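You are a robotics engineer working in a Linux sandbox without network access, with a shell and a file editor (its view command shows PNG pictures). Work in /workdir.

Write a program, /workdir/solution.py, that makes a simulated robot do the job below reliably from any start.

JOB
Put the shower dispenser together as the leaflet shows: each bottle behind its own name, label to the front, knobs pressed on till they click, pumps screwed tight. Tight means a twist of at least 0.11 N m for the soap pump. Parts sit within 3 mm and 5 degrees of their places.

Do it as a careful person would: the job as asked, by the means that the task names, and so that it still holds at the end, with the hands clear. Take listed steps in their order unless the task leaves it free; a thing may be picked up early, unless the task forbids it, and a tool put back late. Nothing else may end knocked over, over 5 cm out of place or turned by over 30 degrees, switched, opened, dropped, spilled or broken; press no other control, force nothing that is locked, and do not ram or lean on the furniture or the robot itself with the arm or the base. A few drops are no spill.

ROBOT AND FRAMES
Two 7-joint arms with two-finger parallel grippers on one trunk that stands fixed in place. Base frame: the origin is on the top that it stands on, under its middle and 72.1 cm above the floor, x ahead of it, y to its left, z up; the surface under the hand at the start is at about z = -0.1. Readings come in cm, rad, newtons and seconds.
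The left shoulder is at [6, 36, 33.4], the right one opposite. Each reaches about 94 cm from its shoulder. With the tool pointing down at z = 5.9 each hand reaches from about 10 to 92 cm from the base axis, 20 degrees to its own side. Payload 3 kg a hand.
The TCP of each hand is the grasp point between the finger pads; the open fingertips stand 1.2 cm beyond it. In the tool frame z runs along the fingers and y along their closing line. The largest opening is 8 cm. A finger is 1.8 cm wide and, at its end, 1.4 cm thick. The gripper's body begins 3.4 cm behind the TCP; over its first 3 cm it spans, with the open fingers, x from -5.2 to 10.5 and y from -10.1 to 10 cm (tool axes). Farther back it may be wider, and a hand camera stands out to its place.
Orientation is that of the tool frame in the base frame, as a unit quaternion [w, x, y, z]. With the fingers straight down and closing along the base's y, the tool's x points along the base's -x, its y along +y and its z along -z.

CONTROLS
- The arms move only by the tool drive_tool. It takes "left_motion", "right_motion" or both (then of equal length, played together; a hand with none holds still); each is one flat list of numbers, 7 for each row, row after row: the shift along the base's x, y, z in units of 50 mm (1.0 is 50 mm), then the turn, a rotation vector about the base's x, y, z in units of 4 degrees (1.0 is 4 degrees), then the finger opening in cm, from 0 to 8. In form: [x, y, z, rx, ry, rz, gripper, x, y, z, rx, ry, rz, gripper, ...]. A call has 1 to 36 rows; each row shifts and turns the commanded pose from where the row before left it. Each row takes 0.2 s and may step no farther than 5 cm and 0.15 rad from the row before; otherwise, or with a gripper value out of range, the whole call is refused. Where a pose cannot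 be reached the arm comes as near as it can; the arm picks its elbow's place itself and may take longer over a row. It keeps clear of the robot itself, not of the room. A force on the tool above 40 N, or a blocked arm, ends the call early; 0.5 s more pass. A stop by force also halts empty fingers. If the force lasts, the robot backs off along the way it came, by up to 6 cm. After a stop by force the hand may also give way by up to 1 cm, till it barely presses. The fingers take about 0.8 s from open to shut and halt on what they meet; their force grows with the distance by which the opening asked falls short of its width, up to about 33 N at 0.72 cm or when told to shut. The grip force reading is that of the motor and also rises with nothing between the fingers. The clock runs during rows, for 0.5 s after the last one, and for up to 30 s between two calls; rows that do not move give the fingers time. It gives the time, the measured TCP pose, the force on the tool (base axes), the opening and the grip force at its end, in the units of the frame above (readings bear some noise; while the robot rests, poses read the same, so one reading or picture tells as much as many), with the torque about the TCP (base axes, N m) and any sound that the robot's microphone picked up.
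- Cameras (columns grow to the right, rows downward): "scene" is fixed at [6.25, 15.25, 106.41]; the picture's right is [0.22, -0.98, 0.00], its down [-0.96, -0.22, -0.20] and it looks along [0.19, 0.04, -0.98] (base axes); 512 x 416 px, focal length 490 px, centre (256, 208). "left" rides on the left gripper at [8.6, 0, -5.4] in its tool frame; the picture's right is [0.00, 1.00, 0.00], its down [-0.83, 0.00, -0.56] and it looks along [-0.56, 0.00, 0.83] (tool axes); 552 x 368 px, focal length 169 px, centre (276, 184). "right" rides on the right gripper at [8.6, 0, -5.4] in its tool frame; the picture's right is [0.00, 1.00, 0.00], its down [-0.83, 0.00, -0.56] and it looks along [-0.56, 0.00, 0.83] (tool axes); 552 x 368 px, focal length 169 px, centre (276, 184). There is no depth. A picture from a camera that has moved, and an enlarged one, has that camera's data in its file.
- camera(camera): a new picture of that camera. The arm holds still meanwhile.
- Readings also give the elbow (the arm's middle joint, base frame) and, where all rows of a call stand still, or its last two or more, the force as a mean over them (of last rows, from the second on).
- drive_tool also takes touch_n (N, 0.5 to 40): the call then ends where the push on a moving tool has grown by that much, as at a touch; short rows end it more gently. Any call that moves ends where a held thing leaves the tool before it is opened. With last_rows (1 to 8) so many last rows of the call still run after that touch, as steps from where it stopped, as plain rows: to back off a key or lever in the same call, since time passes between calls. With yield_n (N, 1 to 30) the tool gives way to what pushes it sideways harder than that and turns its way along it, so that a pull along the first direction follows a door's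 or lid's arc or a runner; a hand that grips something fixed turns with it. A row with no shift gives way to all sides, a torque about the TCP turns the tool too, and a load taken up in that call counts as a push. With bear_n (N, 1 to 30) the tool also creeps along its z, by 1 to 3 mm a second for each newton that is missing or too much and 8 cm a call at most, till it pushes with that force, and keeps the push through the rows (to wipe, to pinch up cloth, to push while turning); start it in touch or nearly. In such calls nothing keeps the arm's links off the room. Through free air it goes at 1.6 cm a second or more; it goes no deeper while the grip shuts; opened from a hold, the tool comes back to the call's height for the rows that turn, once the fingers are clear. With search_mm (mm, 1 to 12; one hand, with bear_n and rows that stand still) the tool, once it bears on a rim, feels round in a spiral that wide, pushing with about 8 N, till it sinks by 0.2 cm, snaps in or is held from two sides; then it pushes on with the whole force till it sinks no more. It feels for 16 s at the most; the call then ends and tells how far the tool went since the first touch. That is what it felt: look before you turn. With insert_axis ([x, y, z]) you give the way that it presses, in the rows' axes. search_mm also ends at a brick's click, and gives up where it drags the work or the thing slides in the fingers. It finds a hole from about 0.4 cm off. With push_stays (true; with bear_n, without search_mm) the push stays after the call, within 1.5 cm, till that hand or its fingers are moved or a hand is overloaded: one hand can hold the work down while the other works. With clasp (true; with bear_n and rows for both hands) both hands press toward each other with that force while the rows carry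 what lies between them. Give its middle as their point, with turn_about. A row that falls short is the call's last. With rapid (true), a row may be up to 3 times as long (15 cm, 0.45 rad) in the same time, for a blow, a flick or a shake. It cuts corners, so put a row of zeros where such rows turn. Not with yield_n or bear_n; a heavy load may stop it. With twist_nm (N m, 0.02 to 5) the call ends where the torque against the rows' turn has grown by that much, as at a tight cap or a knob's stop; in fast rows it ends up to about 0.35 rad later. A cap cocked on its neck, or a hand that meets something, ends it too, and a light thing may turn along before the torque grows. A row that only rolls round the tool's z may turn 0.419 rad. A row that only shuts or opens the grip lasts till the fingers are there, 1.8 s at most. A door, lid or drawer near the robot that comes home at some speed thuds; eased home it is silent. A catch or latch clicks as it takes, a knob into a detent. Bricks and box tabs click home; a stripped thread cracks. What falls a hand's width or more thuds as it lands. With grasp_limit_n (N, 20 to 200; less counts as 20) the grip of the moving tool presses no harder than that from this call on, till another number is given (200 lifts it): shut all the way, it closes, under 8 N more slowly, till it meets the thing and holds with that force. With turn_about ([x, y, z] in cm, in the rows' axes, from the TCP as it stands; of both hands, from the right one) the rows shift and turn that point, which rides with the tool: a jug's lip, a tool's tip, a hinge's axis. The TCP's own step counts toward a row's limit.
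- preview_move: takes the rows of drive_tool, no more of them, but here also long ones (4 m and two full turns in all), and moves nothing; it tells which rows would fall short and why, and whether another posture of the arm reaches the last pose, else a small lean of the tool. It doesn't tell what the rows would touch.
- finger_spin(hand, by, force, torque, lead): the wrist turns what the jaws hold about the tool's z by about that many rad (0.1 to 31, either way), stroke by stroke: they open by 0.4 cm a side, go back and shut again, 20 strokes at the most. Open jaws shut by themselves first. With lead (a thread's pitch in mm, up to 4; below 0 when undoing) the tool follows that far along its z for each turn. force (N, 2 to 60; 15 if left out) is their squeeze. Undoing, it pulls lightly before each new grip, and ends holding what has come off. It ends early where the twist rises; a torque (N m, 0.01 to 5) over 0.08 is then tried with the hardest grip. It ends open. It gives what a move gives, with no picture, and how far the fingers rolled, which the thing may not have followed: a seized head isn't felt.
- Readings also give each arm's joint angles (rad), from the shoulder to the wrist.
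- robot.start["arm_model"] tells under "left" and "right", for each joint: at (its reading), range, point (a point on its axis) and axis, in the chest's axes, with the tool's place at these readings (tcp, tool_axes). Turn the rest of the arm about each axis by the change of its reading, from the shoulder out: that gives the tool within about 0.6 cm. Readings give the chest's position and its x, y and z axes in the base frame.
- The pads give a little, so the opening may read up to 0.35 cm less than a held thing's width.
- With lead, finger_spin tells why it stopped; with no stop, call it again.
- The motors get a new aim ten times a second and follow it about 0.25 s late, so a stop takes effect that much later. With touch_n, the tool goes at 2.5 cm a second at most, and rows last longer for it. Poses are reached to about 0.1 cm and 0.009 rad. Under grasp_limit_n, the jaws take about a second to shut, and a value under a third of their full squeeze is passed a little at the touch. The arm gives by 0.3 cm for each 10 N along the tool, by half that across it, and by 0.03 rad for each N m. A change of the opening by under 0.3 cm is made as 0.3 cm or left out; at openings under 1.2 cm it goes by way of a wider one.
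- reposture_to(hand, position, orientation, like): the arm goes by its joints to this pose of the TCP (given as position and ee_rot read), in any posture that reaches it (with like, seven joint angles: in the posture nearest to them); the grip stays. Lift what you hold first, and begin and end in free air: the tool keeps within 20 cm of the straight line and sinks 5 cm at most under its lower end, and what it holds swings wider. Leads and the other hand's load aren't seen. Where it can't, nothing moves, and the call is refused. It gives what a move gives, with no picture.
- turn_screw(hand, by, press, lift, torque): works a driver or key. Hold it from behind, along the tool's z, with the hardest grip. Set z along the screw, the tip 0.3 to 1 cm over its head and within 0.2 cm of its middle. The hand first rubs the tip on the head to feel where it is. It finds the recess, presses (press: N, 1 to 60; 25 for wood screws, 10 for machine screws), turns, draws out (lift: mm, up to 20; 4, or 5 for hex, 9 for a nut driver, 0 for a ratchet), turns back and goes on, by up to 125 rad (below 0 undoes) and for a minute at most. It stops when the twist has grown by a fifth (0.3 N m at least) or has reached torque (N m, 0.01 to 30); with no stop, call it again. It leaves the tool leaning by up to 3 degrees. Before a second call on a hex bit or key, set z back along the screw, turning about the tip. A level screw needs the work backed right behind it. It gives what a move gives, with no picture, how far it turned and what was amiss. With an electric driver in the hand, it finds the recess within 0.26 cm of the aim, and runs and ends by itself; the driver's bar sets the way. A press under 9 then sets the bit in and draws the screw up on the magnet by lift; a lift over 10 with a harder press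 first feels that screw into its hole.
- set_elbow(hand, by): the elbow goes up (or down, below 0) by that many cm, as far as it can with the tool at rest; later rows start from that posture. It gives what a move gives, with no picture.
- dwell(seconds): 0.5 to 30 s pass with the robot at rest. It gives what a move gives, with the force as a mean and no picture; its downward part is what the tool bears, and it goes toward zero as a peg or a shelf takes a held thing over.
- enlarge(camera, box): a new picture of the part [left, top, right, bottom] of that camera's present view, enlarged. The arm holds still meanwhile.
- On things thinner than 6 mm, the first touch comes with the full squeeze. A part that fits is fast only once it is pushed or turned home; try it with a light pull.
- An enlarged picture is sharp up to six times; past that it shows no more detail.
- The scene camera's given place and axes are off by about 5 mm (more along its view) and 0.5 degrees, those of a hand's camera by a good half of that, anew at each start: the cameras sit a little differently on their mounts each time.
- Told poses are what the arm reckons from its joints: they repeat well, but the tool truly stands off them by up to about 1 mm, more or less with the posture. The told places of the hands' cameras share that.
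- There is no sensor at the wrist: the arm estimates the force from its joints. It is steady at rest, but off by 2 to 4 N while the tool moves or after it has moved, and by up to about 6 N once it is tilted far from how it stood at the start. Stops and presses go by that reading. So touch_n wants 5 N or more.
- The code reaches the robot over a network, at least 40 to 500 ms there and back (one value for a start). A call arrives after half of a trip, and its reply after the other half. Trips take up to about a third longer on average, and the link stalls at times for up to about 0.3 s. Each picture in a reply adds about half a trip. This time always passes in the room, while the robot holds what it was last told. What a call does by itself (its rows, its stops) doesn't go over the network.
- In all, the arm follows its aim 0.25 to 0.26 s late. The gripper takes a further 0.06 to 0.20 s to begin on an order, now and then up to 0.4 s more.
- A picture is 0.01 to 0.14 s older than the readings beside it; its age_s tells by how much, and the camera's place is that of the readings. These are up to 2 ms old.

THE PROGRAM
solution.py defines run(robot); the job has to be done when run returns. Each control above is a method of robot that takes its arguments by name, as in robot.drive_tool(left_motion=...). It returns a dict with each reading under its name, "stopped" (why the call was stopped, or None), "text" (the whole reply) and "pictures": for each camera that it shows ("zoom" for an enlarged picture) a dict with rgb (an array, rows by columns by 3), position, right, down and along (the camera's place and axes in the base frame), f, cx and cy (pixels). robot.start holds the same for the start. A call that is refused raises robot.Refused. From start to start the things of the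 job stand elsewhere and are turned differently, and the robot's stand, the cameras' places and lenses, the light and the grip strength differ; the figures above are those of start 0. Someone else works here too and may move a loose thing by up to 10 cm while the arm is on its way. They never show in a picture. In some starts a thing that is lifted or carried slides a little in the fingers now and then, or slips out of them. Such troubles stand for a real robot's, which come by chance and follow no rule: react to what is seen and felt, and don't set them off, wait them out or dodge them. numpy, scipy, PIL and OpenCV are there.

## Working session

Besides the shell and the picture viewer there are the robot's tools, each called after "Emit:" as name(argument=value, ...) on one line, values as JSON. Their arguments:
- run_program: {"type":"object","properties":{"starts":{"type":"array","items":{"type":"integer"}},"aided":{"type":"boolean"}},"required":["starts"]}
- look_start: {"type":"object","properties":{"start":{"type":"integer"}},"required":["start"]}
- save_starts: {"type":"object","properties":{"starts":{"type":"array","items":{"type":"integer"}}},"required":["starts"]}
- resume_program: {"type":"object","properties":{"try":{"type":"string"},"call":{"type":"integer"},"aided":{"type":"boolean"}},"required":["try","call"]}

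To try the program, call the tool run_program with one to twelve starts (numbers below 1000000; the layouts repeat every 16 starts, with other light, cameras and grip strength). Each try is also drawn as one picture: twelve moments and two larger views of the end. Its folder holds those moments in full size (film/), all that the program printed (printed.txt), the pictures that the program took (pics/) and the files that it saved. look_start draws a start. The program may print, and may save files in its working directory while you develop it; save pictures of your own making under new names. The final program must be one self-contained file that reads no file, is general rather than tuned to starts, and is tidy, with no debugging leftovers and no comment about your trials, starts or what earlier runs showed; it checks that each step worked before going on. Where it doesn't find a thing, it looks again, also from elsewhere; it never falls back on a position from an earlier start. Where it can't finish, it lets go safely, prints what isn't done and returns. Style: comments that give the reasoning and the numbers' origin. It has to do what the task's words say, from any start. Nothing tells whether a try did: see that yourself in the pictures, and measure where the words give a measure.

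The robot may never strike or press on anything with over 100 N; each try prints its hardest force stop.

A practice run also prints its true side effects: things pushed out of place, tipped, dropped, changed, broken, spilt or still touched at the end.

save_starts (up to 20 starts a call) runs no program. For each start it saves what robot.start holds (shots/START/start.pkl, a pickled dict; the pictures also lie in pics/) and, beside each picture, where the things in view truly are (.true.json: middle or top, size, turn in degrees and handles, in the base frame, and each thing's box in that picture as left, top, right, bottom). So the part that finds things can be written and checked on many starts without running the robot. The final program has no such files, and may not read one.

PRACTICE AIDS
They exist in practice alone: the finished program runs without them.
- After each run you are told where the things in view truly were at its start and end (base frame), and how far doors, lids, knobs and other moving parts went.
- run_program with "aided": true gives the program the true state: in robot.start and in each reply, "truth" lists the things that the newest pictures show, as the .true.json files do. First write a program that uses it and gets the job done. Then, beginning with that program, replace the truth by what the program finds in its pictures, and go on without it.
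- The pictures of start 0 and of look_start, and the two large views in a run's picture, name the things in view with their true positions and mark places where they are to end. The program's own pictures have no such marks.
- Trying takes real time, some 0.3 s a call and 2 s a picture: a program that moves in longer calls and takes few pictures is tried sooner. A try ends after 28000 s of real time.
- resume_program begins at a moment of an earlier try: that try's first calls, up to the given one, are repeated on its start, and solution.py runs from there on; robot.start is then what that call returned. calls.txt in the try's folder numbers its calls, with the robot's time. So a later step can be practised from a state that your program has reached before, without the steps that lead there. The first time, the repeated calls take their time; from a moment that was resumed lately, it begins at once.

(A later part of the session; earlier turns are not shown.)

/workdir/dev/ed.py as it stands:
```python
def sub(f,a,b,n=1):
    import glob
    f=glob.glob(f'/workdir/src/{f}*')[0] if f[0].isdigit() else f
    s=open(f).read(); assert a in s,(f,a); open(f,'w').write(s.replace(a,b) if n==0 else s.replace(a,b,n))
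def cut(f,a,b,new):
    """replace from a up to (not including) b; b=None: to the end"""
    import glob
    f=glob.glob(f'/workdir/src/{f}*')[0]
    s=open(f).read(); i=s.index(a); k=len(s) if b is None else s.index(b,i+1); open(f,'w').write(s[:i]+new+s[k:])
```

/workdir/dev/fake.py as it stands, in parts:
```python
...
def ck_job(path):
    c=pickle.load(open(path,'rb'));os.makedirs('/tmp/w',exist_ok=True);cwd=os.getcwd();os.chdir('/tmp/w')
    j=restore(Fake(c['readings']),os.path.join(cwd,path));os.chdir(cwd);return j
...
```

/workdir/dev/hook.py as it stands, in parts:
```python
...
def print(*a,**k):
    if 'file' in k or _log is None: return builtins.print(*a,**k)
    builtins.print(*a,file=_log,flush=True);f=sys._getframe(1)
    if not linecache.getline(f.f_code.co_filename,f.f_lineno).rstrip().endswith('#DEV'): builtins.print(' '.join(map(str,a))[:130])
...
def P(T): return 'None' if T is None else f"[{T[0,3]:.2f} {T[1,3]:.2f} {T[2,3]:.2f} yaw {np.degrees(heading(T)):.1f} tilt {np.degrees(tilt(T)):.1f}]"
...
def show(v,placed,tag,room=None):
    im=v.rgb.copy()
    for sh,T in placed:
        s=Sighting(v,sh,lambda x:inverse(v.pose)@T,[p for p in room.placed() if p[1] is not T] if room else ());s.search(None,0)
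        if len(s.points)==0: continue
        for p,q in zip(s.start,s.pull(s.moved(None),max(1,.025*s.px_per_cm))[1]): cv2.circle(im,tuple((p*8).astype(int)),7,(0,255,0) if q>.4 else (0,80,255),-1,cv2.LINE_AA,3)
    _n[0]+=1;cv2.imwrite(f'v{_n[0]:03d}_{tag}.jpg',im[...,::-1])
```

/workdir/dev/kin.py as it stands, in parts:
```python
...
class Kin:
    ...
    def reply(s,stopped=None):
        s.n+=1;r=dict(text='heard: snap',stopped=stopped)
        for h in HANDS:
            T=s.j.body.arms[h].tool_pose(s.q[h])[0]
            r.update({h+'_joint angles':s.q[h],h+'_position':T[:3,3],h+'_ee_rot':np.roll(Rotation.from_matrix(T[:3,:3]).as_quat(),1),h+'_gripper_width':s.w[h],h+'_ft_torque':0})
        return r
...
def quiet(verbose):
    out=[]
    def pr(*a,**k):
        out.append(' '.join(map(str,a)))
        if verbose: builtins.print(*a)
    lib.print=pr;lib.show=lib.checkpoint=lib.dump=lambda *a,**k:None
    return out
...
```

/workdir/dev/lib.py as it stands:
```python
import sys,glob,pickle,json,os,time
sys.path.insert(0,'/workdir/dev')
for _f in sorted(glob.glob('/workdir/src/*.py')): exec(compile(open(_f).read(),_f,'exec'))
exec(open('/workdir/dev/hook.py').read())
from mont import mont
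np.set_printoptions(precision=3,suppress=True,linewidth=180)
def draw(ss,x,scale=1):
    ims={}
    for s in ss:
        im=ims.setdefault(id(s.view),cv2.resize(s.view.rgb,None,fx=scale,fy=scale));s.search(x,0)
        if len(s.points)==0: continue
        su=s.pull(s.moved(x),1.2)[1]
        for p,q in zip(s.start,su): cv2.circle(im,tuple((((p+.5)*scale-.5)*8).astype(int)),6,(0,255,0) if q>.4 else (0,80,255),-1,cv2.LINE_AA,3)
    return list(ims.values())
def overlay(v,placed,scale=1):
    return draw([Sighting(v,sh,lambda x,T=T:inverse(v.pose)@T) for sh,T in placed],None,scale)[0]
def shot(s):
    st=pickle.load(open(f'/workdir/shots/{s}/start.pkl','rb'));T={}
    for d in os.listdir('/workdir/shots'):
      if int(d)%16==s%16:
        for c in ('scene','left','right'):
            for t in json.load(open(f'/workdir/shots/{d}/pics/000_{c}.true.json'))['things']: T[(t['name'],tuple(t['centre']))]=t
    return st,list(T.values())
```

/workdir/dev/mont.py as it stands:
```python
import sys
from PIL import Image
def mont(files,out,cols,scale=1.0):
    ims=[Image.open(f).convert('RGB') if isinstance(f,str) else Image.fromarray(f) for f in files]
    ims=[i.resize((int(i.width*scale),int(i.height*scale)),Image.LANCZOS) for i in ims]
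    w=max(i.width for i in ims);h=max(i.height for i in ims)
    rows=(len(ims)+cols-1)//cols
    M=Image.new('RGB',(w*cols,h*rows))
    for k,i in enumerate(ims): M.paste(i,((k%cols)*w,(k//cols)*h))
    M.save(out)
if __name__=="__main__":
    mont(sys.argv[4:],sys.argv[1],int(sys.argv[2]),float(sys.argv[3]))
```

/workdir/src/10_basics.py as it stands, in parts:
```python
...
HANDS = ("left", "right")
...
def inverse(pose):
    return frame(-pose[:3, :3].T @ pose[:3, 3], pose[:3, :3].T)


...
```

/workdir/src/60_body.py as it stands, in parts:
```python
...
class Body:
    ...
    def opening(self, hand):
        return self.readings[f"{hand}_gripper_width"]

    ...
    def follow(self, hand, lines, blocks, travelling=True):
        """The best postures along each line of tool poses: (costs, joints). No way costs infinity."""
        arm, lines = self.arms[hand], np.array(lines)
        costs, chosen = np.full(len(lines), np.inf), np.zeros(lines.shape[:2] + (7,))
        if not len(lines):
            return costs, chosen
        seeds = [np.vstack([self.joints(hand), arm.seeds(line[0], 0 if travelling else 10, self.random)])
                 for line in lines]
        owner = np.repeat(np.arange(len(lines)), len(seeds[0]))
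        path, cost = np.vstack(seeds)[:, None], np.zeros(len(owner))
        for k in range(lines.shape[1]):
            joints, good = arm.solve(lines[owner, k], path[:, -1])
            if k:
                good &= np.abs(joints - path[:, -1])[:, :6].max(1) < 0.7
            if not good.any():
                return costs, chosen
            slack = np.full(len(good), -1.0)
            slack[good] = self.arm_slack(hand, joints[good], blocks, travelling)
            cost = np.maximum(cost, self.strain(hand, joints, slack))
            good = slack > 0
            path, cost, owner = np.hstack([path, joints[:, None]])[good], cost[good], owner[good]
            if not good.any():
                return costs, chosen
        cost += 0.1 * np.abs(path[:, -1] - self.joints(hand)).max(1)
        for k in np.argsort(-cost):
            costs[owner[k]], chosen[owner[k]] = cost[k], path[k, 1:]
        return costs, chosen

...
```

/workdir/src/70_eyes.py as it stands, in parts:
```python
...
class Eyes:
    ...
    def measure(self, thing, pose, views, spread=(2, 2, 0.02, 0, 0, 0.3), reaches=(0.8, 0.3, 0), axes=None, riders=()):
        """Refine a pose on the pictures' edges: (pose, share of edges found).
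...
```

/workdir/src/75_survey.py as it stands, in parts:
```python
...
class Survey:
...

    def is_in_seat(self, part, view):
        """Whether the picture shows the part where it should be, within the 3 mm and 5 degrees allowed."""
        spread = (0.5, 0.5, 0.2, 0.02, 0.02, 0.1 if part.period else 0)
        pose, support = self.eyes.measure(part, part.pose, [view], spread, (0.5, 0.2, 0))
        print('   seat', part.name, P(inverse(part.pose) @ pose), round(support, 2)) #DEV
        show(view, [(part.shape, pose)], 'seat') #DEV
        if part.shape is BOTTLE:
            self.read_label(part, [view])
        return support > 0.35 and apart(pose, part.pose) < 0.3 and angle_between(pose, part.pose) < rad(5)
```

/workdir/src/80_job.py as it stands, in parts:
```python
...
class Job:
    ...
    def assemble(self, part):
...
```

```bash
cd /workdir && cat dev/kin.py src/45_room.py; free -m; dmesg 2>/dev/null | tail -3
```

```text
# offline kinematic run of the whole job (no vision): python kin.py [-v] [-m seed] layouts...
from fake import *
import traceback
class Kin:
    class Refused(Exception): pass
    def __init__(s,j): s.j=j;s.start=j.robot.start;s.n=0;s.q={h:j.body.joints(h) for h in HANDS};s.w={h:8. for h in HANDS};s.swings=0
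    def reply(s,stopped=None):
        s.n+=1;r=dict(text='heard: snap',stopped=stopped)
        for h in HANDS:
            T=s.j.body.arms[h].tool_pose(s.q[h])[0]
            r.update({h+'_joint angles':s.q[h],h+'_position':T[:3,3],h+'_ee_rot':np.roll(Rotation.from_matrix(T[:3,:3]).as_quat(),1),h+'_gripper_width':s.w[h],h+'_ft_torque':0})
        return r
    def dwell(s,**k): return s.reply()
    def reposture_to(s,hand,like,**k): s.q[hand]=np.array(like);s.swings+=1;return s.reply()
    def track(s,k):
        h='left' if 'left_motion' in k else 'right';a=s.j.body.arms[h];q=s.q[h];T=a.tool_pose(q)[0];bad=False
        about=apply(inverse(T),T[:3,3]+k.get('turn_about',np.zeros(3)))
        for r in np.reshape(k[h+'_motion'],(-1,7)):
            if np.any(r[:6]):
                p=apply(T,about)+5*r[:3];R=turn(rad(4*r[3:6]))@T[:3,:3];T=frame(p-R@about,R)
                qq,ok=a.solve(T,[q],spare=.005);q=qq[0];bad|=not ok[0]
        return h,q,T,r[6],bad
    def preview_move(s,**k): return dict(text='fall short' if s.track(k)[4] else 'ok')
    def drive_tool(s,**k):
        h,s.q[h],T,w,bad=s.track(k)
        if w>0: s.w[h]=w
        elif not s.j.body.load[h]: s.w[h]-=s.j.handling.GAPE if s.w[h]>s.j.handling.GAPE else 0
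        return s.reply()
def kin_job(s,move=0):
    j=fake_job(s);k=j.kit;rng=np.random.default_rng([s,move]);j.room.cruise=BOTTLE_HIGH;j.room.bar_rest=k.bar.pose
    if s==5: k.knobs[1].pose=shift(14.82,-46.65,j.room.level)
    for t in k.parts:
        if t.pose is None: t.pose=shift(*apply(k.rack.pose,(rng.uniform(-6,6),-8,0))[:2],j.room.level)
    for i,t in zip(rng.permutation(3),k.bottles): t.seats=[shift((i-1)*PITCH,ROW_Y,FLOOR)];t.clues[0]=1
    for p in k.pumps: p.bearers=[k.rack]
    if move:
        for t in [k.caddy,k.dish,*k.bottles,*k.knobs]:
            for _ in range(20):
                T=shift(*(rng.uniform(3,10)*unit(rng.normal(size=2))))@t.pose@spin(z=rng.normal(0,.2) if t in(k.caddy,k.dish) else rng.uniform(0,7))
                pts=apply(T,t.shape.points)
                if Blocks(j.room.placed([t])+j.body.fixed).gap(pts[None],np.zeros(len(pts)))[0]>2.5 and j.room.is_over_table(T[:3,3],6): t.pose=T;break
    j.robot=j.body.robot=Kin(j);j.body.readings.update(j.robot.reply())
    S=j.survey;none=lambda *a,**k:None
    j.eyes.wide=j.eyes.close=S.find=S.confirm=S.measure_caddy=j.handling.measure_grip=none
    S.review=lambda *a:[];S.nozzle_lag=lambda *a:.5;S.is_in_seat=lambda *a:True
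    return j
import lib
def quiet(verbose):
    out=[]
    def pr(*a,**k):
        out.append(' '.join(map(str,a)))
        if verbose: builtins.print(*a)
    lib.print=pr;lib.show=lib.checkpoint=lib.dump=lambda *a,**k:None
    return out
def brief(out):
    r=[]
    for l in out:
        w=l.split()
        if l.startswith('take'): i=[k for k,x in enumerate(w) if x in HANDS][0];r.append(w[i][0]+w[i+1][:3])
        elif l.startswith('   no way'): r.append('n')
        elif l.startswith('   preview'): r.append('p')
        elif ': ' in l and not l.startswith(' '): r.append('!'+l.split(': ',1)[1][-28:])
    return ' '.join(r)[:230]
if __name__=='__main__':
    args=sys.argv[1:];out=quiet('-v' in args);move=0
    if '-v' in args: args.remove('-v')
    if args[0]=='-m': move=int(args[1]);args=args[2:]
    for s in map(int,args):
        j=kin_job(s,move);t0=time.time();res=[];ok='OK'
        for t in j.kit.parts:
            out.clear()
            if not j.assemble(t):
                ok='FAIL';j.body.load={h:None for h in HANDS};j.kit.put(t,j.kit.free_seats(t)[0]);out.insert(0,'x: FAILED')
            res.append(t.name.split()[-1][:2]+' '+brief(out))
        builtins.print(s,ok,' | '.join(res),f'[{j.robot.n} calls {j.robot.swings} swings {time.time()-t0:.0f}s]',flush=True)
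# ---------------------------------------------------------------------------
# What is in the way
# ---------------------------------------------------------------------------

# Balls (link, x, y, z, radius) that cover an arm of this make, from its shoulder, all joints at zero.
ARM_BALLS = np.array([
    (0, 0, -7.5, 0, 6), (0, 0, -2, 0, 6.5), (1, 0, 2, 0, 6.5), (1, 0, 7.5, 0, 6), (1, 0, 3, 7, 6.5),
    (1, 0, 0, 13, 6.2), (1, 0, 0, 18, 6), (2, 0, 0, 22, 6), (2, 3, 2, 27, 6), (2, 8.2, 6, 31.6, 5.6),
    (2, 8.2, 2, 31.6, 5.8), (3, 8.2, -2, 31.6, 5.8), (3, 8.2, -6, 31.6, 5.6), (3, 2, -1, 37, 6),
    (3, 0, 0, 42, 6), (4, 0, 0, 48, 6), (4, 0, 4.5, 52, 5), (4, 0, 8, 57, 3.6), (4, 0, 9, 62, 3.6),
    (4, 0, 8, 70, 5.4), (4, 0, 3, 70, 5.4), (5, 0, -1, 70, 5.4), (5, -8.8, 0, 65.5, 5.2),
    (5, -8.8, 0, 71, 4.9), (6, -8.8, 0, 75.8, 4.6)])
# The same for the hand (x, y, z, radius in the tool frame): the body's underside, its bulk, the plug on
# its back, the camera with its strut, and the wrist's rim with its side grip and cable.
HAND_BALLS = np.array(
    [(x, y, -4.7, 1.3) for x in (-1, 1) for y in np.linspace(-8.9, 8.9, 11)]
    + [(0, y, z, 2.4) for y in np.linspace(-7.9, 7.9, 7) for z in (-6.5, -8.9)]
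    + [(-4.1, y, z, 1.2) for y in (-0.8, 0.8) for z in (-5.3, -6.4, -7.5)]
    + [(9.3, y, -6.3, 1.7) for y in (-0.5, 0.5)] + [(6.6, 0, -7.7, 1.3), (4, 0, -9, 1.4)]
    + [(3 * np.cos(a), 3 * np.sin(a), -12.2, 1.6) for a in rad(np.arange(0, 360, 36))]
    + [(x, -6.8, -12.7, 2.1) for x in (-1.7, 1.7)] + [(0, 8.5, -11.5, 2)])
HAND_HULL = np.array([(0, y, -7, 4.5) for y in (-6.5, 0, 6.5)] + [(8, 0, -6.5, 3.5), (0, -5, -12, 4.5)]
                     + [(0, y, -1.5, 3.5) for y in (-3, 3)])
FINGER_BALLS = np.array([(x, y, z, 0.45) for x in (-0.62, 0.62) for y in (0.45, 0.95) for z in (0.75, 0)]
                        + [(x, y, z, 0.7) for x in (-0.45, 0.45) for y, z in ((1.3, -1), (1.9, -1.9), (2.1, -2.9))])
# The robot's own fixed parts: the arms' feet and first links, and the scene camera's foot and boom.
FOOT = Shape([rounded(11.4, 9.5, 7, [(0, 0), (0, 5)]) - (4.1, 0, 0),
              rounded(10, 7.2, 7, [(0, 0), (0, 14)]) - (3.3, 0, 0), lathe([(6.2, 0), (6.2, 37)])], 9)
PLATE = Shape([box(-17, 9.5, -10.5, 10.5, -0.5, 0)], 30)
STAND = Shape([lathe([(6, 0), (6, 6)]), box(-12, 5, -3.5, 3.5, 0, 12.5)], 9)
BOOM = Shape([lathe([(2.6, 0), (2.6, 100)])], 50)
BOOM_POSE = shift(-0.8, 0, 8) @ spin(y=rad(-12))


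class Blocks:
    """Shapes as round-cornered blocks, for measuring distances."""

    def __init__(self, placed):
        rows = []
        for shape, pose in placed:
            for solid in shape.solids:
                middle, half = (solid.max(0) + solid.min(0)) / 2, np.ptp(solid, axis=0) / 2
                radius = (half[:2].sum() - np.abs(solid - middle)[:, :2].sum(1).max()) / (2 - np.sqrt(2))
                rows.append((inverse(pose @ frame(middle)), half, min(radius, *half[:2]), apply(pose, solid)))
        self.rows = [(back, half, radius, spots.min(0), spots.max(0)) for back, half, radius, spots in rows]

    def gap(self, centres, radii, far=6.0):
        """For each posture (first axis) the least gap between its balls and the blocks, up to far."""
        gaps = np.full(centres.shape[:2], far)
        reach = np.broadcast_to(radii, gaps.shape)
        x, y, z = np.ascontiguousarray(centres.transpose(2, 0, 1))
        wide = reach + far
        for back, half, radius, low, high in self.rows:
            near = (z - wide < high[2]) & (y - wide < high[1]) & (y + wide > low[1]) \
                & (x - wide < high[0]) & (x + wide > low[0])
            if near.any():
                out = np.abs(apply(back, centres[near])) - half + (radius, radius, 0)
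                side = np.hypot(*np.maximum(out[:, :2], 0).T) + np.minimum(out[:, :2].max(1), 0) - radius
                distance = np.hypot(np.maximum(side, 0), np.maximum(out[:, 2], 0)) \
                    + np.minimum(np.maximum(side, out[:, 2]), 0)
                gaps[near] = np.minimum(gaps[near], distance - reach[near])
        return gaps.min(1)


def carried(poses, balls):
    """Centres and radii of balls that ride on each of the poses."""
    return balls[:, :3] @ poses[:, :3, :3].transpose(0, 2, 1) + poses[:, None, :3, 3], balls[:, 3]


def finger_balls(opening):
    one = FINGER_BALLS + (0, opening / 2, 0, 0)
    return np.vstack([one, one * (1, -1, 1, 1)])


def ball_gap(one, other):
    distances = np.linalg.norm(one[0][:, :, None] - other[0][:, None], axis=3)
    return (distances - one[1][:, None] - other[1]).min((1, 2))


class Room:
    """The table, the walls at three of its edges, and the things on it."""

    def __init__(self, things):
        self.things = things
        self.level = 0.0            # the top's height
        self.cruise = 28.0          # travel stays above this: anything might stand lower down, unseen or moved
        self.table, self.width = None, None
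        self.bar_rest = None        # where the bar first lay: its wooden rest stays there

    def wall_gap(self, centres, radii):
        local = apply(inverse(self.table), centres)
        return (np.minimum(-local[..., 0], self.width / 2 - np.abs(local[..., 1])) - radii).min(-1)

    def is_over_table(self, point, inset=0.0):
        x, y, _ = apply(inverse(self.table), point)
        return inset < -x < TABLE_DEEP - inset and abs(y) < self.width / 2 - inset

    def placed(self, but=()):
        names = [thing.name for thing in but]
        return [(thing.shape, thing.pose) for thing in self.things if thing.pose is not None and thing.name not in names]

    def blocks(self, but=(), extra=()):
        # The leaflet leans back; an upright block round it would claim the air above it.
        return Blocks([(LEAFLET_SHEET, pose @ LEAFLET_LEAN) if shape is LEAFLET else (shape, pose)
                       for shape, pose in [*self.placed(but), *extra]])


               total        used        free      shared  buff/cache   available
Mem:            3984         369        3477          13         360        3614
Swap:              0           0           0
```

```bash
cd /workdir && cat > dev/kck.py <<'EOF'
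# kinematic continuation from a checkpoint: python kck.py ck [part index]
from kin import *
import resource
def kin_ck(path):
    j=ck_job(path);j.robot=j.body.robot=Kin(j);j.robot.w={h:j.body.opening(h) for h in HANDS};j.body.readings.update(j.robot.reply())
    S=j.survey;none=lambda *a,**k:None
    j.eyes.wide=j.eyes.close=S.find=S.confirm=S.measure_caddy=j.handling.measure_grip=S.find_label=none
    S.review=lambda *a:[];S.nozzle_lag=lambda *a:.5;S.is_in_seat=lambda *a:True
    return j
if __name__=='__main__':
    j=kin_ck(sys.argv[1]);quiet(True);j.ATTEMPTS=3
    t=j.kit.parts[int(sys.argv[2])];t0=time.time()
    print(j.assemble(t),time.time()-t0,resource.getrusage(resource.RUSAGE_SELF).ru_maxrss/1e3,'MB')
EOF
timeout 300 python dev/kck.py runs/028_start5/ck_0.pkl 0 | tail -20; cat src/40_arm.py
```

```text
RELAY
take drip dish right 3.51 [-3.50 -1.85 1.80 yaw -0.0 tilt 154.2] [-0.918  0.256 -0.066  2.811  0.633  0.519  0.071]
   legs 2 drift [ 0.011  0.    -0.01  -0.     0.004  0.001 -0.002]
   width 0.30000000000000004
   legs 2 drift [-0. -0.  0.  0. -0.  0.  0.] [ 1.251  1.036 -0.21   1.257 -0.288  1.024 -1.08 ]
   station [47.82 24.03 -0.05 yaw -43.6 tilt 0.0]
   lowered [0.00 -0.00 -0.50 yaw 0.0 tilt 0.0] [ 1.1  1.1 -0.5] False
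take drip dish left 0.87 [0.00 -1.85 1.80 yaw 180.0 tilt 180.0] [ 0.317  0.404 -0.     2.588 -0.     0.149 -0.444]
   legs 2 drift [-0. -0.  0.  0. -0. -0.  0.]
   width 0.30000000000000004
   legs 2 drift [ 0.014  0.    -0.014 -0.     0.014  0.    -0.009] [ 1.255  0.607 -0.     1.943 -0.     0.592 -0.029]
   lowered [-0.00 -0.00 -0.00 yaw -0.0 tilt 0.0] [1.2 0.1 1.1] False
   lowered [-0.00 -0.00 -0.50 yaw 0.0 tilt 0.0] [1.2 0.1 1.1] False
True 18.754021406173706 1407.584 MB
# ---------------------------------------------------------------------------
# Arm kinematics
# ---------------------------------------------------------------------------

class Arm:
    """The joint chain given in the start's arm model. All methods take many postures at once."""

    def __init__(self, start, hand):
        model = start["arm_model"][hand]
        chest = frame(start["chest position"], np.array(start["chest axes"], float).T)
        self.at = np.array(model["at"])
        self.low, self.high = np.array(model["range"]).T
        self.points = apply(chest, model["point"])
        self.axes = unit(np.array(model["axis"]) @ chest[:3, :3].T)
        self.tool = chest @ frame(model["tcp"], Rotation.from_matrix(np.array(model["tool_axes"]).T).as_matrix())
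        self.shoulder = self.points[0]
        self.roll_sign = np.sign(self.axes[6] @ self.tool[:3, 2])
        self.cross = np.array([np.cross(np.eye(3), axis) for axis in self.axes])
        self.ball_links = ARM_BALLS[:, 0].astype(int)
        upright = self.chain(np.zeros(7))[0]
        self.ball_centres = np.array([apply(inverse(upright[link]), self.shoulder + ball[1:4])
                                      for link, ball in zip(self.ball_links, ARM_BALLS)])

    def chain(self, joints):
        """How each link has moved from the model's posture: (postures, 7, 4, 4)."""
        angles = (np.atleast_2d(joints) - self.at)[..., None, None]
        turns = np.eye(3) + np.sin(angles) * self.cross + (1 - np.cos(angles)) * (self.cross @ self.cross)
        links = np.zeros(turns.shape[:2] + (4, 4))
        links[..., :3, :3], links[..., 3, 3] = turns, 1
        links[..., :3, 3] = self.points - (turns @ self.points[..., None])[..., 0]
        for k in range(1, 7):
            links[:, k] = links[:, k - 1] @ links[:, k]
        return links

    def tool_pose(self, joints):
        return self.chain(joints)[:, 6] @ self.tool

    def balls(self, joints):
        links = self.chain(joints)[:, self.ball_links]
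        return (links[..., :3, :3] @ self.ball_centres[..., None])[..., 0] + links[..., :3, 3], ARM_BALLS[:, 4]

    def joint_lines(self, links):
        turns = links[..., :3, :3]
        return (turns @ self.points[..., None])[..., 0] + links[..., :3, 3], (turns @ self.axes[..., None])[..., 0]

    def solve(self, goals, seeds, rounds=40, spare=0.04):
        """Damped least squares from each seed: the postures, and which of them reach their goal."""
        joints = np.array(seeds, float)
        goals = np.broadcast_to(goals, (len(joints), 4, 4))
        todo = np.arange(len(joints))
        for _ in range(rounds):
            links = self.chain(joints[todo])
            tool = links[:, 6] @ self.tool
            # A radian counts as much as 20 cm.
            error = np.hstack([(goals[todo, :3, 3] - tool[:, :3, 3]) / 20,
                               turn_vector(goals[todo, :3, :3] @ tool[:, :3, :3].transpose(0, 2, 1))])
            size = np.linalg.norm(error, axis=1)
            points, axes = self.joint_lines(links)
            slopes = np.concatenate([np.cross(axes, tool[:, None, :3, 3] - points) / 20, axes], 2)
            free = np.ones((len(todo), 7, 1))
            for _ in range(2):      # the second pass leaves out the joints that ran into a limit
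                used = slopes * free
                damping = (0.0005 + 0.03 * np.minimum(size, 1))[:, None, None] * np.eye(6)
                step = (used @ np.linalg.solve(used.transpose(0, 2, 1) @ used + damping, error[..., None]))[..., 0]
                aim = joints[todo] + step / np.maximum(1, np.abs(step).max(1, keepdims=True) / 0.5)
                free[((aim < self.low + spare) & (joints[todo] < self.low + spare + 0.01))
                     | ((aim > self.high - spare) & (joints[todo] > self.high - spare - 0.01))] = 0
            going = size > 5e-4
            todo = todo[going]
            joints[todo] = np.clip(aim[going], self.low + spare, self.high - spare)
            if not len(todo):
                break
        return joints, ~np.isin(np.arange(len(joints)), todo)

    def seeds(self, goal, extra, random):
        """First guesses: elbow up and swung by various amounts, and for hard places some random ones."""
        out = goal[:3, 3] - 20 * goal[:3, 2] - self.shoulder
        bearing = np.arctan2(out[1], out[0]) * self.axes[0, 2]
        lean, bend = (np.interp(np.hypot(*out[:2]), (25, 80), ends) for ends in ((-0.7, 0.9), (2.9, 1.1)))
        seeds = [(bearing + swing, lean, -swing, bend, 0, 1.1, 0) for swing in (0, 0.6, -0.6, 1.3, -1.3)]
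        seeds += [(bearing + 0.3 * side, 0.3, 0, 2.8, 2 * side, 0.1, 0) for side in (1, -1) if extra]
        seeds = np.vstack([seeds, random.uniform((bearing - 2, -1.5, -2.5, bend, -2.7, -0.3, 0),
                                                 (bearing + 2, 1.5, 2.5, bend, 2.7, 2, 0), (extra, 7))])
        across = goal[:3, 0] @ self.tool_pose(seeds)[:, :3, :2]
        middle = (self.low[6] + self.high[6]) / 2
        seeds[:, 6] = middle + wrap(self.roll_sign * np.arctan2(across[:, 1], across[:, 0]) - middle)
        return np.clip(seeds, self.low + 0.1, self.high - 0.1)

    def awkwardness(self, joints):
        """A cost that grows near the joints' limits, near full stretch and with a twisted arm."""
        spare = np.minimum(joints - self.low, self.high - joints)
        return (25 * np.sum(np.maximum(0.3 - spare, 0) ** 2, -1) + 8 * np.maximum(1.2 - joints[..., 3], 0) ** 2
                + 0.25 * joints[..., 2] ** 2 + 0.5 * joints[..., 4] ** 2)
```

```bash
cd /workdir/dev && python - <<'EOF'
from ed import *
sub('60','''        if not len(lines):
            return costs, chosen
''','''        if not len(lines):
            return costs, chosen
        if len(lines) > 100:    # in lots, to spare memory
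            lots = [self.follow(hand, lines[k:k + 100], blocks, travelling) for k in range(0, len(lines), 100)]
            return tuple(np.concatenate(column) for column in zip(*lots))
''')
cut('75','''    def is_in_seat(self, part, view):''','''        show(view, [(part.shape, pose)], 'seat')''','''    def is_in_seat(self, part, view):
        """Whether the picture shows the part where it should be, within the 3 mm and 5 degrees allowed.

        One picture tells height and lean badly, so a pose that differs in those has to fit clearly better."""
        yaw = 0.1 if part.period else 0
        pose, support = self.eyes.measure(part, part.pose, [view], (0.3, 0.3, 0.02, 0, 0, yaw), (0.3, 0.1, 0))
        raised, better = self.eyes.measure(part, part.pose, [view], (0.5, 0.5, 0.5, 0.05, 0.05, yaw), (0.8, 0.3, 0))
        print('   seat', part.name, P(inverse(part.pose) @ pose), round(support, 2), P(inverse(part.pose) @ raised), round(better, 2)) #DEV
        if better > support + 0.13:
            pose, support = raised, better
''')
EOF
cd ..; tail -22 src/75_survey.py; cat dev/ed.py; grep -v "^   label\|^find\|True$\|False$" runs/028_start4/log.txt | sed -n 5,60p | cut -c1-220
```

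```text
        angles = rad(np.arange(-16, 65, 2))
        scores = [sighting.support([angle]) + np.prod(likeness(view, nozzle, pump.pose @ spin(z=angle), hidden))
                  for angle in angles]
        print('   nozzle', np.round(scores, 1)[::2]) #DEV
        return fit([sighting], [1.0], (0.2, 0), angles[[np.argmax(scores)]])[0]

    def is_in_seat(self, part, view):
        """Whether the picture shows the part where it should be, within the 3 mm and 5 degrees allowed.

        One picture tells height and lean badly, so a pose that differs in those has to fit clearly better."""
        yaw = 0.1 if part.period else 0
        pose, support = self.eyes.measure(part, part.pose, [view], (0.3, 0.3, 0.02, 0, 0, yaw), (0.3, 0.1, 0))
        raised, better = self.eyes.measure(part, part.pose, [view], (0.5, 0.5, 0.5, 0.05, 0.05, yaw), (0.8, 0.3, 0))
        print('   seat', part.name, P(inverse(part.pose) @ pose), round(support, 2), P(inverse(part.pose) @ raised), round(better, 2)) #DEV
        if better > support + 0.13:
            pose, support = raised, better
        show(view, [(part.shape, pose)], 'seat') #DEV
        if part.shape is BOTTLE:
            self.read_label(part, [view])
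        return support > 0.35 and apart(pose, part.pose) < 0.3 and angle_between(pose, part.pose) < rad(5)


def sub(f,a,b,n=1):
    import glob
    f=glob.glob(f'/workdir/src/{f}*')[0] if f[0].isdigit() else f
    s=open(f).read(); assert a in s,(f,a); open(f,'w').write(s.replace(a,b) if n==0 else s.replace(a,b,n))
def cut(f,a,b,new):
    """replace from a up to (not including) b; b=None: to the end"""
    import glob
    f=glob.glob(f'/workdir/src/{f}*')[0]
    s=open(f).read(); i=s.index(a); k=len(s) if b is None else s.index(b,i+1); open(f,'w').write(s[:i]+new+s[k:])
rack [39.79 -47.55 0.14 yaw -94.6 tilt 0.0] 
checkpoint 0 call 36
take drip dish right 5.23 [0.00 -1.85 1.80 yaw 180.0 tilt 180.0] [-0.92  0.3   0.09  2.87 -2.35  0.04 -0.37]
   legs 3 drift [-0.02 -0.01  0.01  0.01  0.03  0.   -0.05]
   width 0.22
   grip [ 0.02 -0.11 -0.01] [ 0.43 -0.3   0.06] 0.78
   no way reposture_to was refused: it found no way there; nothing moved
   no way reposture_to was refused: it found no way there; nothing moved
   no way reposture_to was refused: it found no way there; nothing moved
   no way reposture_to was refused: it found no way there; nothing moved
   no way reposture_to was refused: it found no way there; nothing moved
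   no way reposture_to was refused: it found no way there; nothing moved
   no way reposture_to was refused: it found no way there; nothing moved
   no way reposture_to was refused: it found no way there; nothing moved
   no way reposture_to was refused: it found no way there; nothing moved
drip dish: the drip dish cannot be brought to its place as it is held
TROUBLE at call 65
checkpoint t65 call 65
   no way reposture_to was refused: it found no way there; nothing moved
   no way reposture_to was refused: it found no way there; nothing moved
   no way reposture_to was refused: it found no way there; nothing moved
   no way reposture_to was refused: it found no way there; nothing moved
   no way reposture_to was refused: it found no way there; nothing moved
   no way reposture_to was refused: it found no way there; nothing moved
   no way reposture_to was refused: it found no way there; nothing moved
   no way reposture_to was refused: it found no way there; nothing moved
   no way reposture_to was refused: it found no way there; nothing moved
drip dish: the drip dish cannot be brought to its place as it is held
TROUBLE at call 74
checkpoint t74 call 74
   no way reposture_to was refused: it found no way there; nothing moved
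   no way reposture_to was refused: it found no way there; nothing moved
   no way reposture_to was refused: it found no way there; nothing moved
   no way reposture_to was refused: it found no way there; nothing moved
   no way reposture_to was refused: it found no way there; nothing moved
   no way reposture_to was refused: it found no way there; nothing moved
   no way reposture_to was refused: it found no way there; nothing moved
   no way reposture_to was refused: it found no way there; nothing moved
   no way reposture_to was refused: it found no way there; nothing moved
drip dish: the drip dish cannot be brought to its place as it is held
TROUBLE at call 85
checkpoint t85 call 85
   no way reposture_to was refused: it found no way there; nothing moved
   no way reposture_to was refused: it found no way there; nothing moved
   no way reposture_to was refused: it found no way there; nothing moved
   no way reposture_to was refused: it found no way there; nothing moved
   no way reposture_to was refused: it found no way there; nothing moved
   legs 2 drift [-0.01 -0.    0.02  0.   -0.02  0.    0.01] [1.01 1.22 0.   0.87 0.   1.05 0.55]
   station [46.52 32.57 0.14 yaw 26.7 tilt 0.0]
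   grip [0.   0.01 0.06] [-0.2   0.05 -0.  ] 0.73
take drip dish left 0.77 [0.00 -1.85 1.80 yaw 180.0 tilt 180.0] [0.12 0.39 0.   2.62 0.   0.13 0.59]
   legs 2 drift [ 0.01 -0.   -0.01  0.    0.01 -0.   -0.01]
   width 0.22
   grip [0.01 0.08 0.07] [-0.58  0.18 -0.06] 0.73
   legs 2 drift [-0.03 -0.    0.04  0.01 -0.04 -0.01  0.02] [ 1.1   0.7   0.    1.77  0.01  0.67 -0.01]
   caddy [0.03 0.14 0.01 yaw -0.0 tilt 0.0] 0.76 [0.02 0.14 0.00 yaw -0.3 tilt 0.0] 0.76
```

```bash
cd /workdir; sed -n '/^checkpoint 0/,$p' runs/028_start9/log.txt | cut -c1-200 | head -90
```

```text
checkpoint 0 call 44
take drip dish left 2.19 [3.50 1.85 1.80 yaw -0.0 tilt 171.4] [ 1.21  1.15  0.07  1.12 -0.09  0.73  0.02]
   legs 2 drift [-0.03 -0.    0.04  0.01 -0.05 -0.    0.02]
find drip dish 0.31 [37.47 -38.89 -0.27 yaw 108.2 tilt 0.0]
drip dish: the drip dish is not where it was
TROUBLE at call 54
checkpoint t54 call 54
take drip dish left 2.13 [3.50 1.85 1.80 yaw 180.0 tilt 180.0] [ 1.19  1.2  -0.    0.97 -0.    0.97 -3.2 ]
   legs 2 drift [-0.01 -0.    0.01  0.01 -0.01 -0.    0.  ]
find drip dish 0.69 [36.74 -36.51 -0.27 yaw 108.2 tilt 0.0]
drip dish: the drip dish is not where it was
TROUBLE at call 64
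checkpoint t64 call 64
take drip dish left 1.97 [0.00 -1.85 1.80 yaw -0.0 tilt 171.4] [ 1.4   1.21 -0.42  1.08  0.55  0.8  -0.35]
   legs 2 drift [-0.05 -0.02  0.08 -0.   -0.08 -0.02  0.03]
find drip dish 0.52 [37.35 -38.22 -0.28 yaw 108.1 tilt 0.0]
drip dish: the drip dish is not where it was
TROUBLE at call 73
checkpoint t73 call 73
take drip dish left 1.5 [3.50 1.85 1.80 yaw -0.0 tilt 180.0] [ 1.19  1.16 -0.    1.04 -0.    0.94 -0.06]
   legs 2 drift [-0.02  0.    0.02 -0.   -0.03  0.    0.01]
find drip dish 0.46 [37.36 -38.19 -0.28 yaw 108.2 tilt 0.0]
   width 0.2
   grip [-0.06  0.01  0.01] [ 0.12 -0.11  0.12] 0.78
   no way reposture_to was refused: it found no way there; nothing moved
   no way no clear way for the left arm
   no way no clear way for the left arm
   no way no clear way for the left arm
   no way no clear way for the left arm
   no way no clear way for the left arm
   no way no clear way for the left arm
   no way no clear way for the left arm
   no way no clear way for the left arm
drip dish: the drip dish cannot be brought to its place as it is held
TROUBLE at call 90
checkpoint t90 call 90
   no way reposture_to was refused: it found no way there; nothing moved
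   no way no clear way for the left arm
   no way no clear way for the left arm
   no way no clear way for the left arm
   no way no clear way for the left arm
   no way no clear way for the left arm
   no way no clear way for the left arm
   no way no clear way for the left arm
   no way no clear way for the left arm
drip dish: the drip dish cannot be brought to its place as it is held
TROUBLE at call 91
checkpoint t91 call 91
   no way reposture_to was refused: it found no way there; nothing moved
   no way no clear way for the left arm
   no way no clear way for the left arm
   no way no clear way for the left arm
   no way no clear way for the left arm
   no way no clear way for the left arm
   no way no clear way for the left arm
   no way no clear way for the left arm
   no way no clear way for the left arm
drip dish: the drip dish cannot be brought to its place as it is held
TROUBLE at call 92
checkpoint t92 call 92
   legs 3 drift [ 0.01 -0.   -0.01  0.    0.    0.   -0.  ] [ 1.28  0.42 -0.    2.3  -0.    0.42  0.36]
   caddy [0.07 0.22 0.01 yaw -0.0 tilt 0.0] 0.79 [0.07 0.22 0.01 yaw -0.1 tilt 0.0] 0.79
   grip [ 0.01 -0.02 -0.01] [-0.24 -0.13 -0.09] 0.77
   lowered [-0.03 0.12 0.06 yaw -0.1 tilt 0.1] [ 0.2  3.2 -0.6] False
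   lowered [-0.16 0.01 0.21 yaw -0.0 tilt 0.6] [0.4 1.2 1.5] True
   caddy [-0.01 -0.28 -0.02 yaw 0.1 tilt 0.0] 0.72 [-0.01 -0.28 -0.02 yaw 0.1 tilt 0.0] 0.72
   seat drip dish [-0.10 0.12 0.72 yaw 0.7 tilt 2.5] 0.68
drip dish: the drip dish does not look properly seated
TROUBLE at call 121
checkpoint t121 call 121
   caddy [-0.03 0.03 -0.01 yaw -0.1 tilt 0.0] 0.72 [-0.03 0.02 -0.01 yaw -0.1 tilt 0.0] 0.72
   seat drip dish [-0.11 0.12 0.71 yaw 0.8 tilt 2.5] 0.69
drip dish: the drip dish does not look properly seated
TROUBLE at call 126
checkpoint t126 call 126
take drip dish left 1.37 [0.00 1.85 1.80 yaw 180.0 tilt 180.0] [ 1.26  0.59  0.    2.16  0.    0.4  -2.8 ]
   legs 3 drift [-0.12  0.01  0.12 -0.   -0.13  0.    0.09]
find drip dish 0.0 None
drip dish: the drip dish is not where it was
TROUBLE at call 137
checkpoint t137 call 137
find drip dish 0.16 [28.21 43.34 -0.30 yaw 92.5 tilt 0.0]
find drip dish 0.05 [22.03 44.56 -0.30 yaw 101.3 tilt 0.0]
find drip dish 0.0 None
find drip dish 0.0 None
find drip dish 0.0 None
find drip dish 0.0 None
   POSTURE [1.08 0.04 0.04 1.93 0.21 1.21 1.34] [0.72 0.04 0.41 1.93 0.19 1.21 1.36]
find drip dish 0.0 None
find drip dish 0.0 None
```

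```bash
cd /workdir; grep -n "REFUSED" runs/028_start*/trace.txt | cut -c1-220 | awk 'NR<=4 || NR>34' | head -40; sed -n '/^50 /,/^57 /p' runs/028_start4/trace.txt | cut -c1-260;  grep "TRUTH drip" runs/028_start9/trace.txt | head -5
```

```text
runs/028_start10/trace.txt:89:77 reposture_to REFUSED it found no way there; nothing moved {'hand': 'right', 'position': [25.21, -54.15, 22.06], 'like': [-1.04, -0.37, -0.39, 2.95, -2.23, -0.53, -0.49], 'orientation': [0
runs/028_start10/trace.txt:98:86 reposture_to REFUSED it found no way there; nothing moved {'hand': 'right', 'position': [24.35, -53.23, 19.54], 'like': [-0.65, -0.35, -0.87, 2.98, -2.28, -0.44, -3.53], 'orientation': [0
runs/028_start4/trace.txt:68:54 reposture_to REFUSED it found no way there; nothing moved {'hand': 'right', 'position': [38.52, -21.68, 21.79], 'like': [0.4, -0.44, 0.01, 2.87, 0.01, 0.64, 1.51], 'orientation': [0.02, 0.
runs/028_start4/trace.txt:70:56 reposture_to REFUSED it found no way there; nothing moved {'hand': 'right', 'position': [49.61, -34.34, 30.48], 'like': [-0.04, -0.43, 0.14, 2.68, -0.43, 0.62, -1.1], 'orientation': [0.02,
runs/028_start7/trace.txt:90:76 reposture_to REFUSED it found no way there; nothing moved {'hand': 'right', 'position': [47.82, 2.43, 21.66], 'like': [0.27, 0.21, 0.45, 2.16, 0.05, 0.76, 1.52], 'orientation': [-0.05, 0.4
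runs/028_start7/trace.txt:93:79 reposture_to REFUSED it found no way there; nothing moved {'hand': 'right', 'position': [38.3, 4.08, 21.95], 'like': [0.27, 0.16, 0.58, 2.18, 0.12, 0.99, 0.38], 'orientation': [-0.12, -0.2
runs/028_start7/trace.txt:96:81 reposture_to REFUSED it found no way there; nothing moved {'hand': 'right', 'position': [29.84, -2.31, 27.92], 'like': [0.11, -0.26, 0.83, 2.36, 0.15, 1.25, -0.35], 'orientation': [-0.13, 
runs/028_start7/trace.txt:97:82 reposture_to REFUSED it found no way there; nothing moved {'hand': 'right', 'position': [23.42, 4.2, 26.04], 'like': [-0.88, 0.62, 1.89, 2.54, -0.08, 0.82, -0.93], 'orientation': [0.01, 0.
runs/028_start7/trace.txt:100:84 reposture_to REFUSED it found no way there; nothing moved {'hand': 'right', 'position': [48.82, 5.48, 26.76], 'like': [0.35, 0.17, 0.47, 2.09, -0.37, 0.8, -2.21], 'orientation': [0.02, 0.
runs/028_start7/trace.txt:103:86 reposture_to REFUSED it found no way there; nothing moved {'hand': 'right', 'position': [27.95, 17.96, 22.47], 'like': [0.2, 0.35, 0.96, 2.13, -0.03, 0.73, -1.33], 'orientation': [-0.05, 
runs/028_start7/trace.txt:105:88 reposture_to REFUSED it found no way there; nothing moved {'hand': 'left', 'position': [0.44, 4.5, 48.0], 'like': [-0.07, -1.57, 0.63, 2.23, 0.87, 2.27, -1.16], 'orientation': [-0.0, 0.77
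runs/028_start7/trace.txt:108:91 reposture_to REFUSED it found no way there; nothing moved {'hand': 'right', 'position': [32.93, 2.4, 21.05], 'like': [-0.24, -0.06, 1.17, 2.43, 0.2, 0.81, 0.49], 'orientation': [-0.05, -0
runs/028_start7/trace.txt:112:94 reposture_to REFUSED it found no way there; nothing moved {'hand': 'right', 'position': [22.34, -4.64, 29.39], 'like': [0.25, -0.37, 0.85, 2.4, 0.09, 1.47, -0.36], 'orientation': [-0.18, 
runs/028_start9/trace.txt:104:90 reposture_to REFUSED it found no way there; nothing moved {'hand': 'right', 'position': [21.99, -63.73, 48.0], 'like': [-1.05, -0.75, -0.0, 2.37, -0.0, 1.53, 0.0], 'orientation': [0.0, 0.
runs/028_start9/trace.txt:105:91 reposture_to REFUSED it found no way there; nothing moved {'hand': 'right', 'position': [21.99, -63.73, 48.0], 'like': [-1.05, -0.75, -0.0, 2.37, -0.0, 1.53, 0.0], 'orientation': [0.0, 0.
runs/028_start9/trace.txt:106:92 reposture_to REFUSED it found no way there; nothing moved {'hand': 'right', 'position': [21.99, -63.73, 48.0], 'like': [-1.05, -0.75, -0.0, 2.37, -0.0, 1.53, 0.0], 'orientation': [0.0, 0.
50 85.2 drive_tool {'right_motion': ([2.43, -18.86, 6.05, -1.6, -12.4, -25.83], 9, 0.0)} -> [25.53, -63.89, 9.7] F [-0.6, 1.0, -0.9] M [-0.17, 0.01, -0.13] w 0.22 26.2 
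   TRUTH drip dish [24.0, -63.8, 8.2] -99.0 12
51 87.1 drive_tool {'right_motion': ([2.71, 6.9, 11.85, -16.43, -12.88, -1.5], 6, 0.0)} -> [28.21, -56.94, 21.53] F [0.4, 0.0, -1.5] M [-0.14, 0.06, -0.13] w 0.22 25.8 
   TRUTH drip dish [27.0, -57.3, 19.7] -103.0 32
52 88.2 dwell {'seconds': 0.5} -> [28.21, -56.98, 21.56] F [0.3, 0.8, -1.1] M [-0.2, 0.05, -0.27] w 0.22 25.8 
53 None enlarge {'camera': 'right', 'box': [60, 0, 552, 328]} -> None F None M None w None None 
54 reposture_to REFUSED it found no way there; nothing moved {'hand': 'right', 'position': [38.52, -21.68, 21.79], 'like': [0.4, -0.44, 0.01, 2.87, 0.01, 0.64, 1.51], 'orientation': [0.02, 0.53, 0.85, 0.03]}
55 93.4 reposture_to {'hand': 'left', 'position': [38.02, 36.0, 48.0]} -> [37.99, 36.06, 48.0] F [-0.2, 1.1, 0.4] M [-0.02, -0.28, 0.06] w 8.01 0.1 
56 reposture_to REFUSED it found no way there; nothing moved {'hand': 'right', 'position': [49.61, -34.34, 30.48], 'like': [-0.04, -0.43, 0.14, 2.68, -0.43, 0.62, -1.1], 'orientation': [0.02, -0.67, 0.71, -0.21]}
57 reposture_to REFUSED it found no way there; nothing moved {'hand': 'right', 'position': [49.6, -35.22, 26.1], 'like': [-0.12, -0.35, 0.19, 2.73, -0.62, 0.48, -0.83], 'orientation': [0.03, -0.63, 0.74, -0.24]}
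   TRUTH drip dish [33.3, -41.6, 0.3] -73.0 0
   TRUTH drip dish [37.3, -38.3, 0.3] -72.0 0
   TRUTH drip dish [37.3, -38.2, 17.5] -72.0 0
   TRUTH drip dish [24.5, -15.9, 5.3] -53.0 0
```

```bash
cd /workdir; python dev/mont.py /tmp/m.png 2 1 runs/028_start9/v00[1-6]*.jpg
```

```text
(no output)
```

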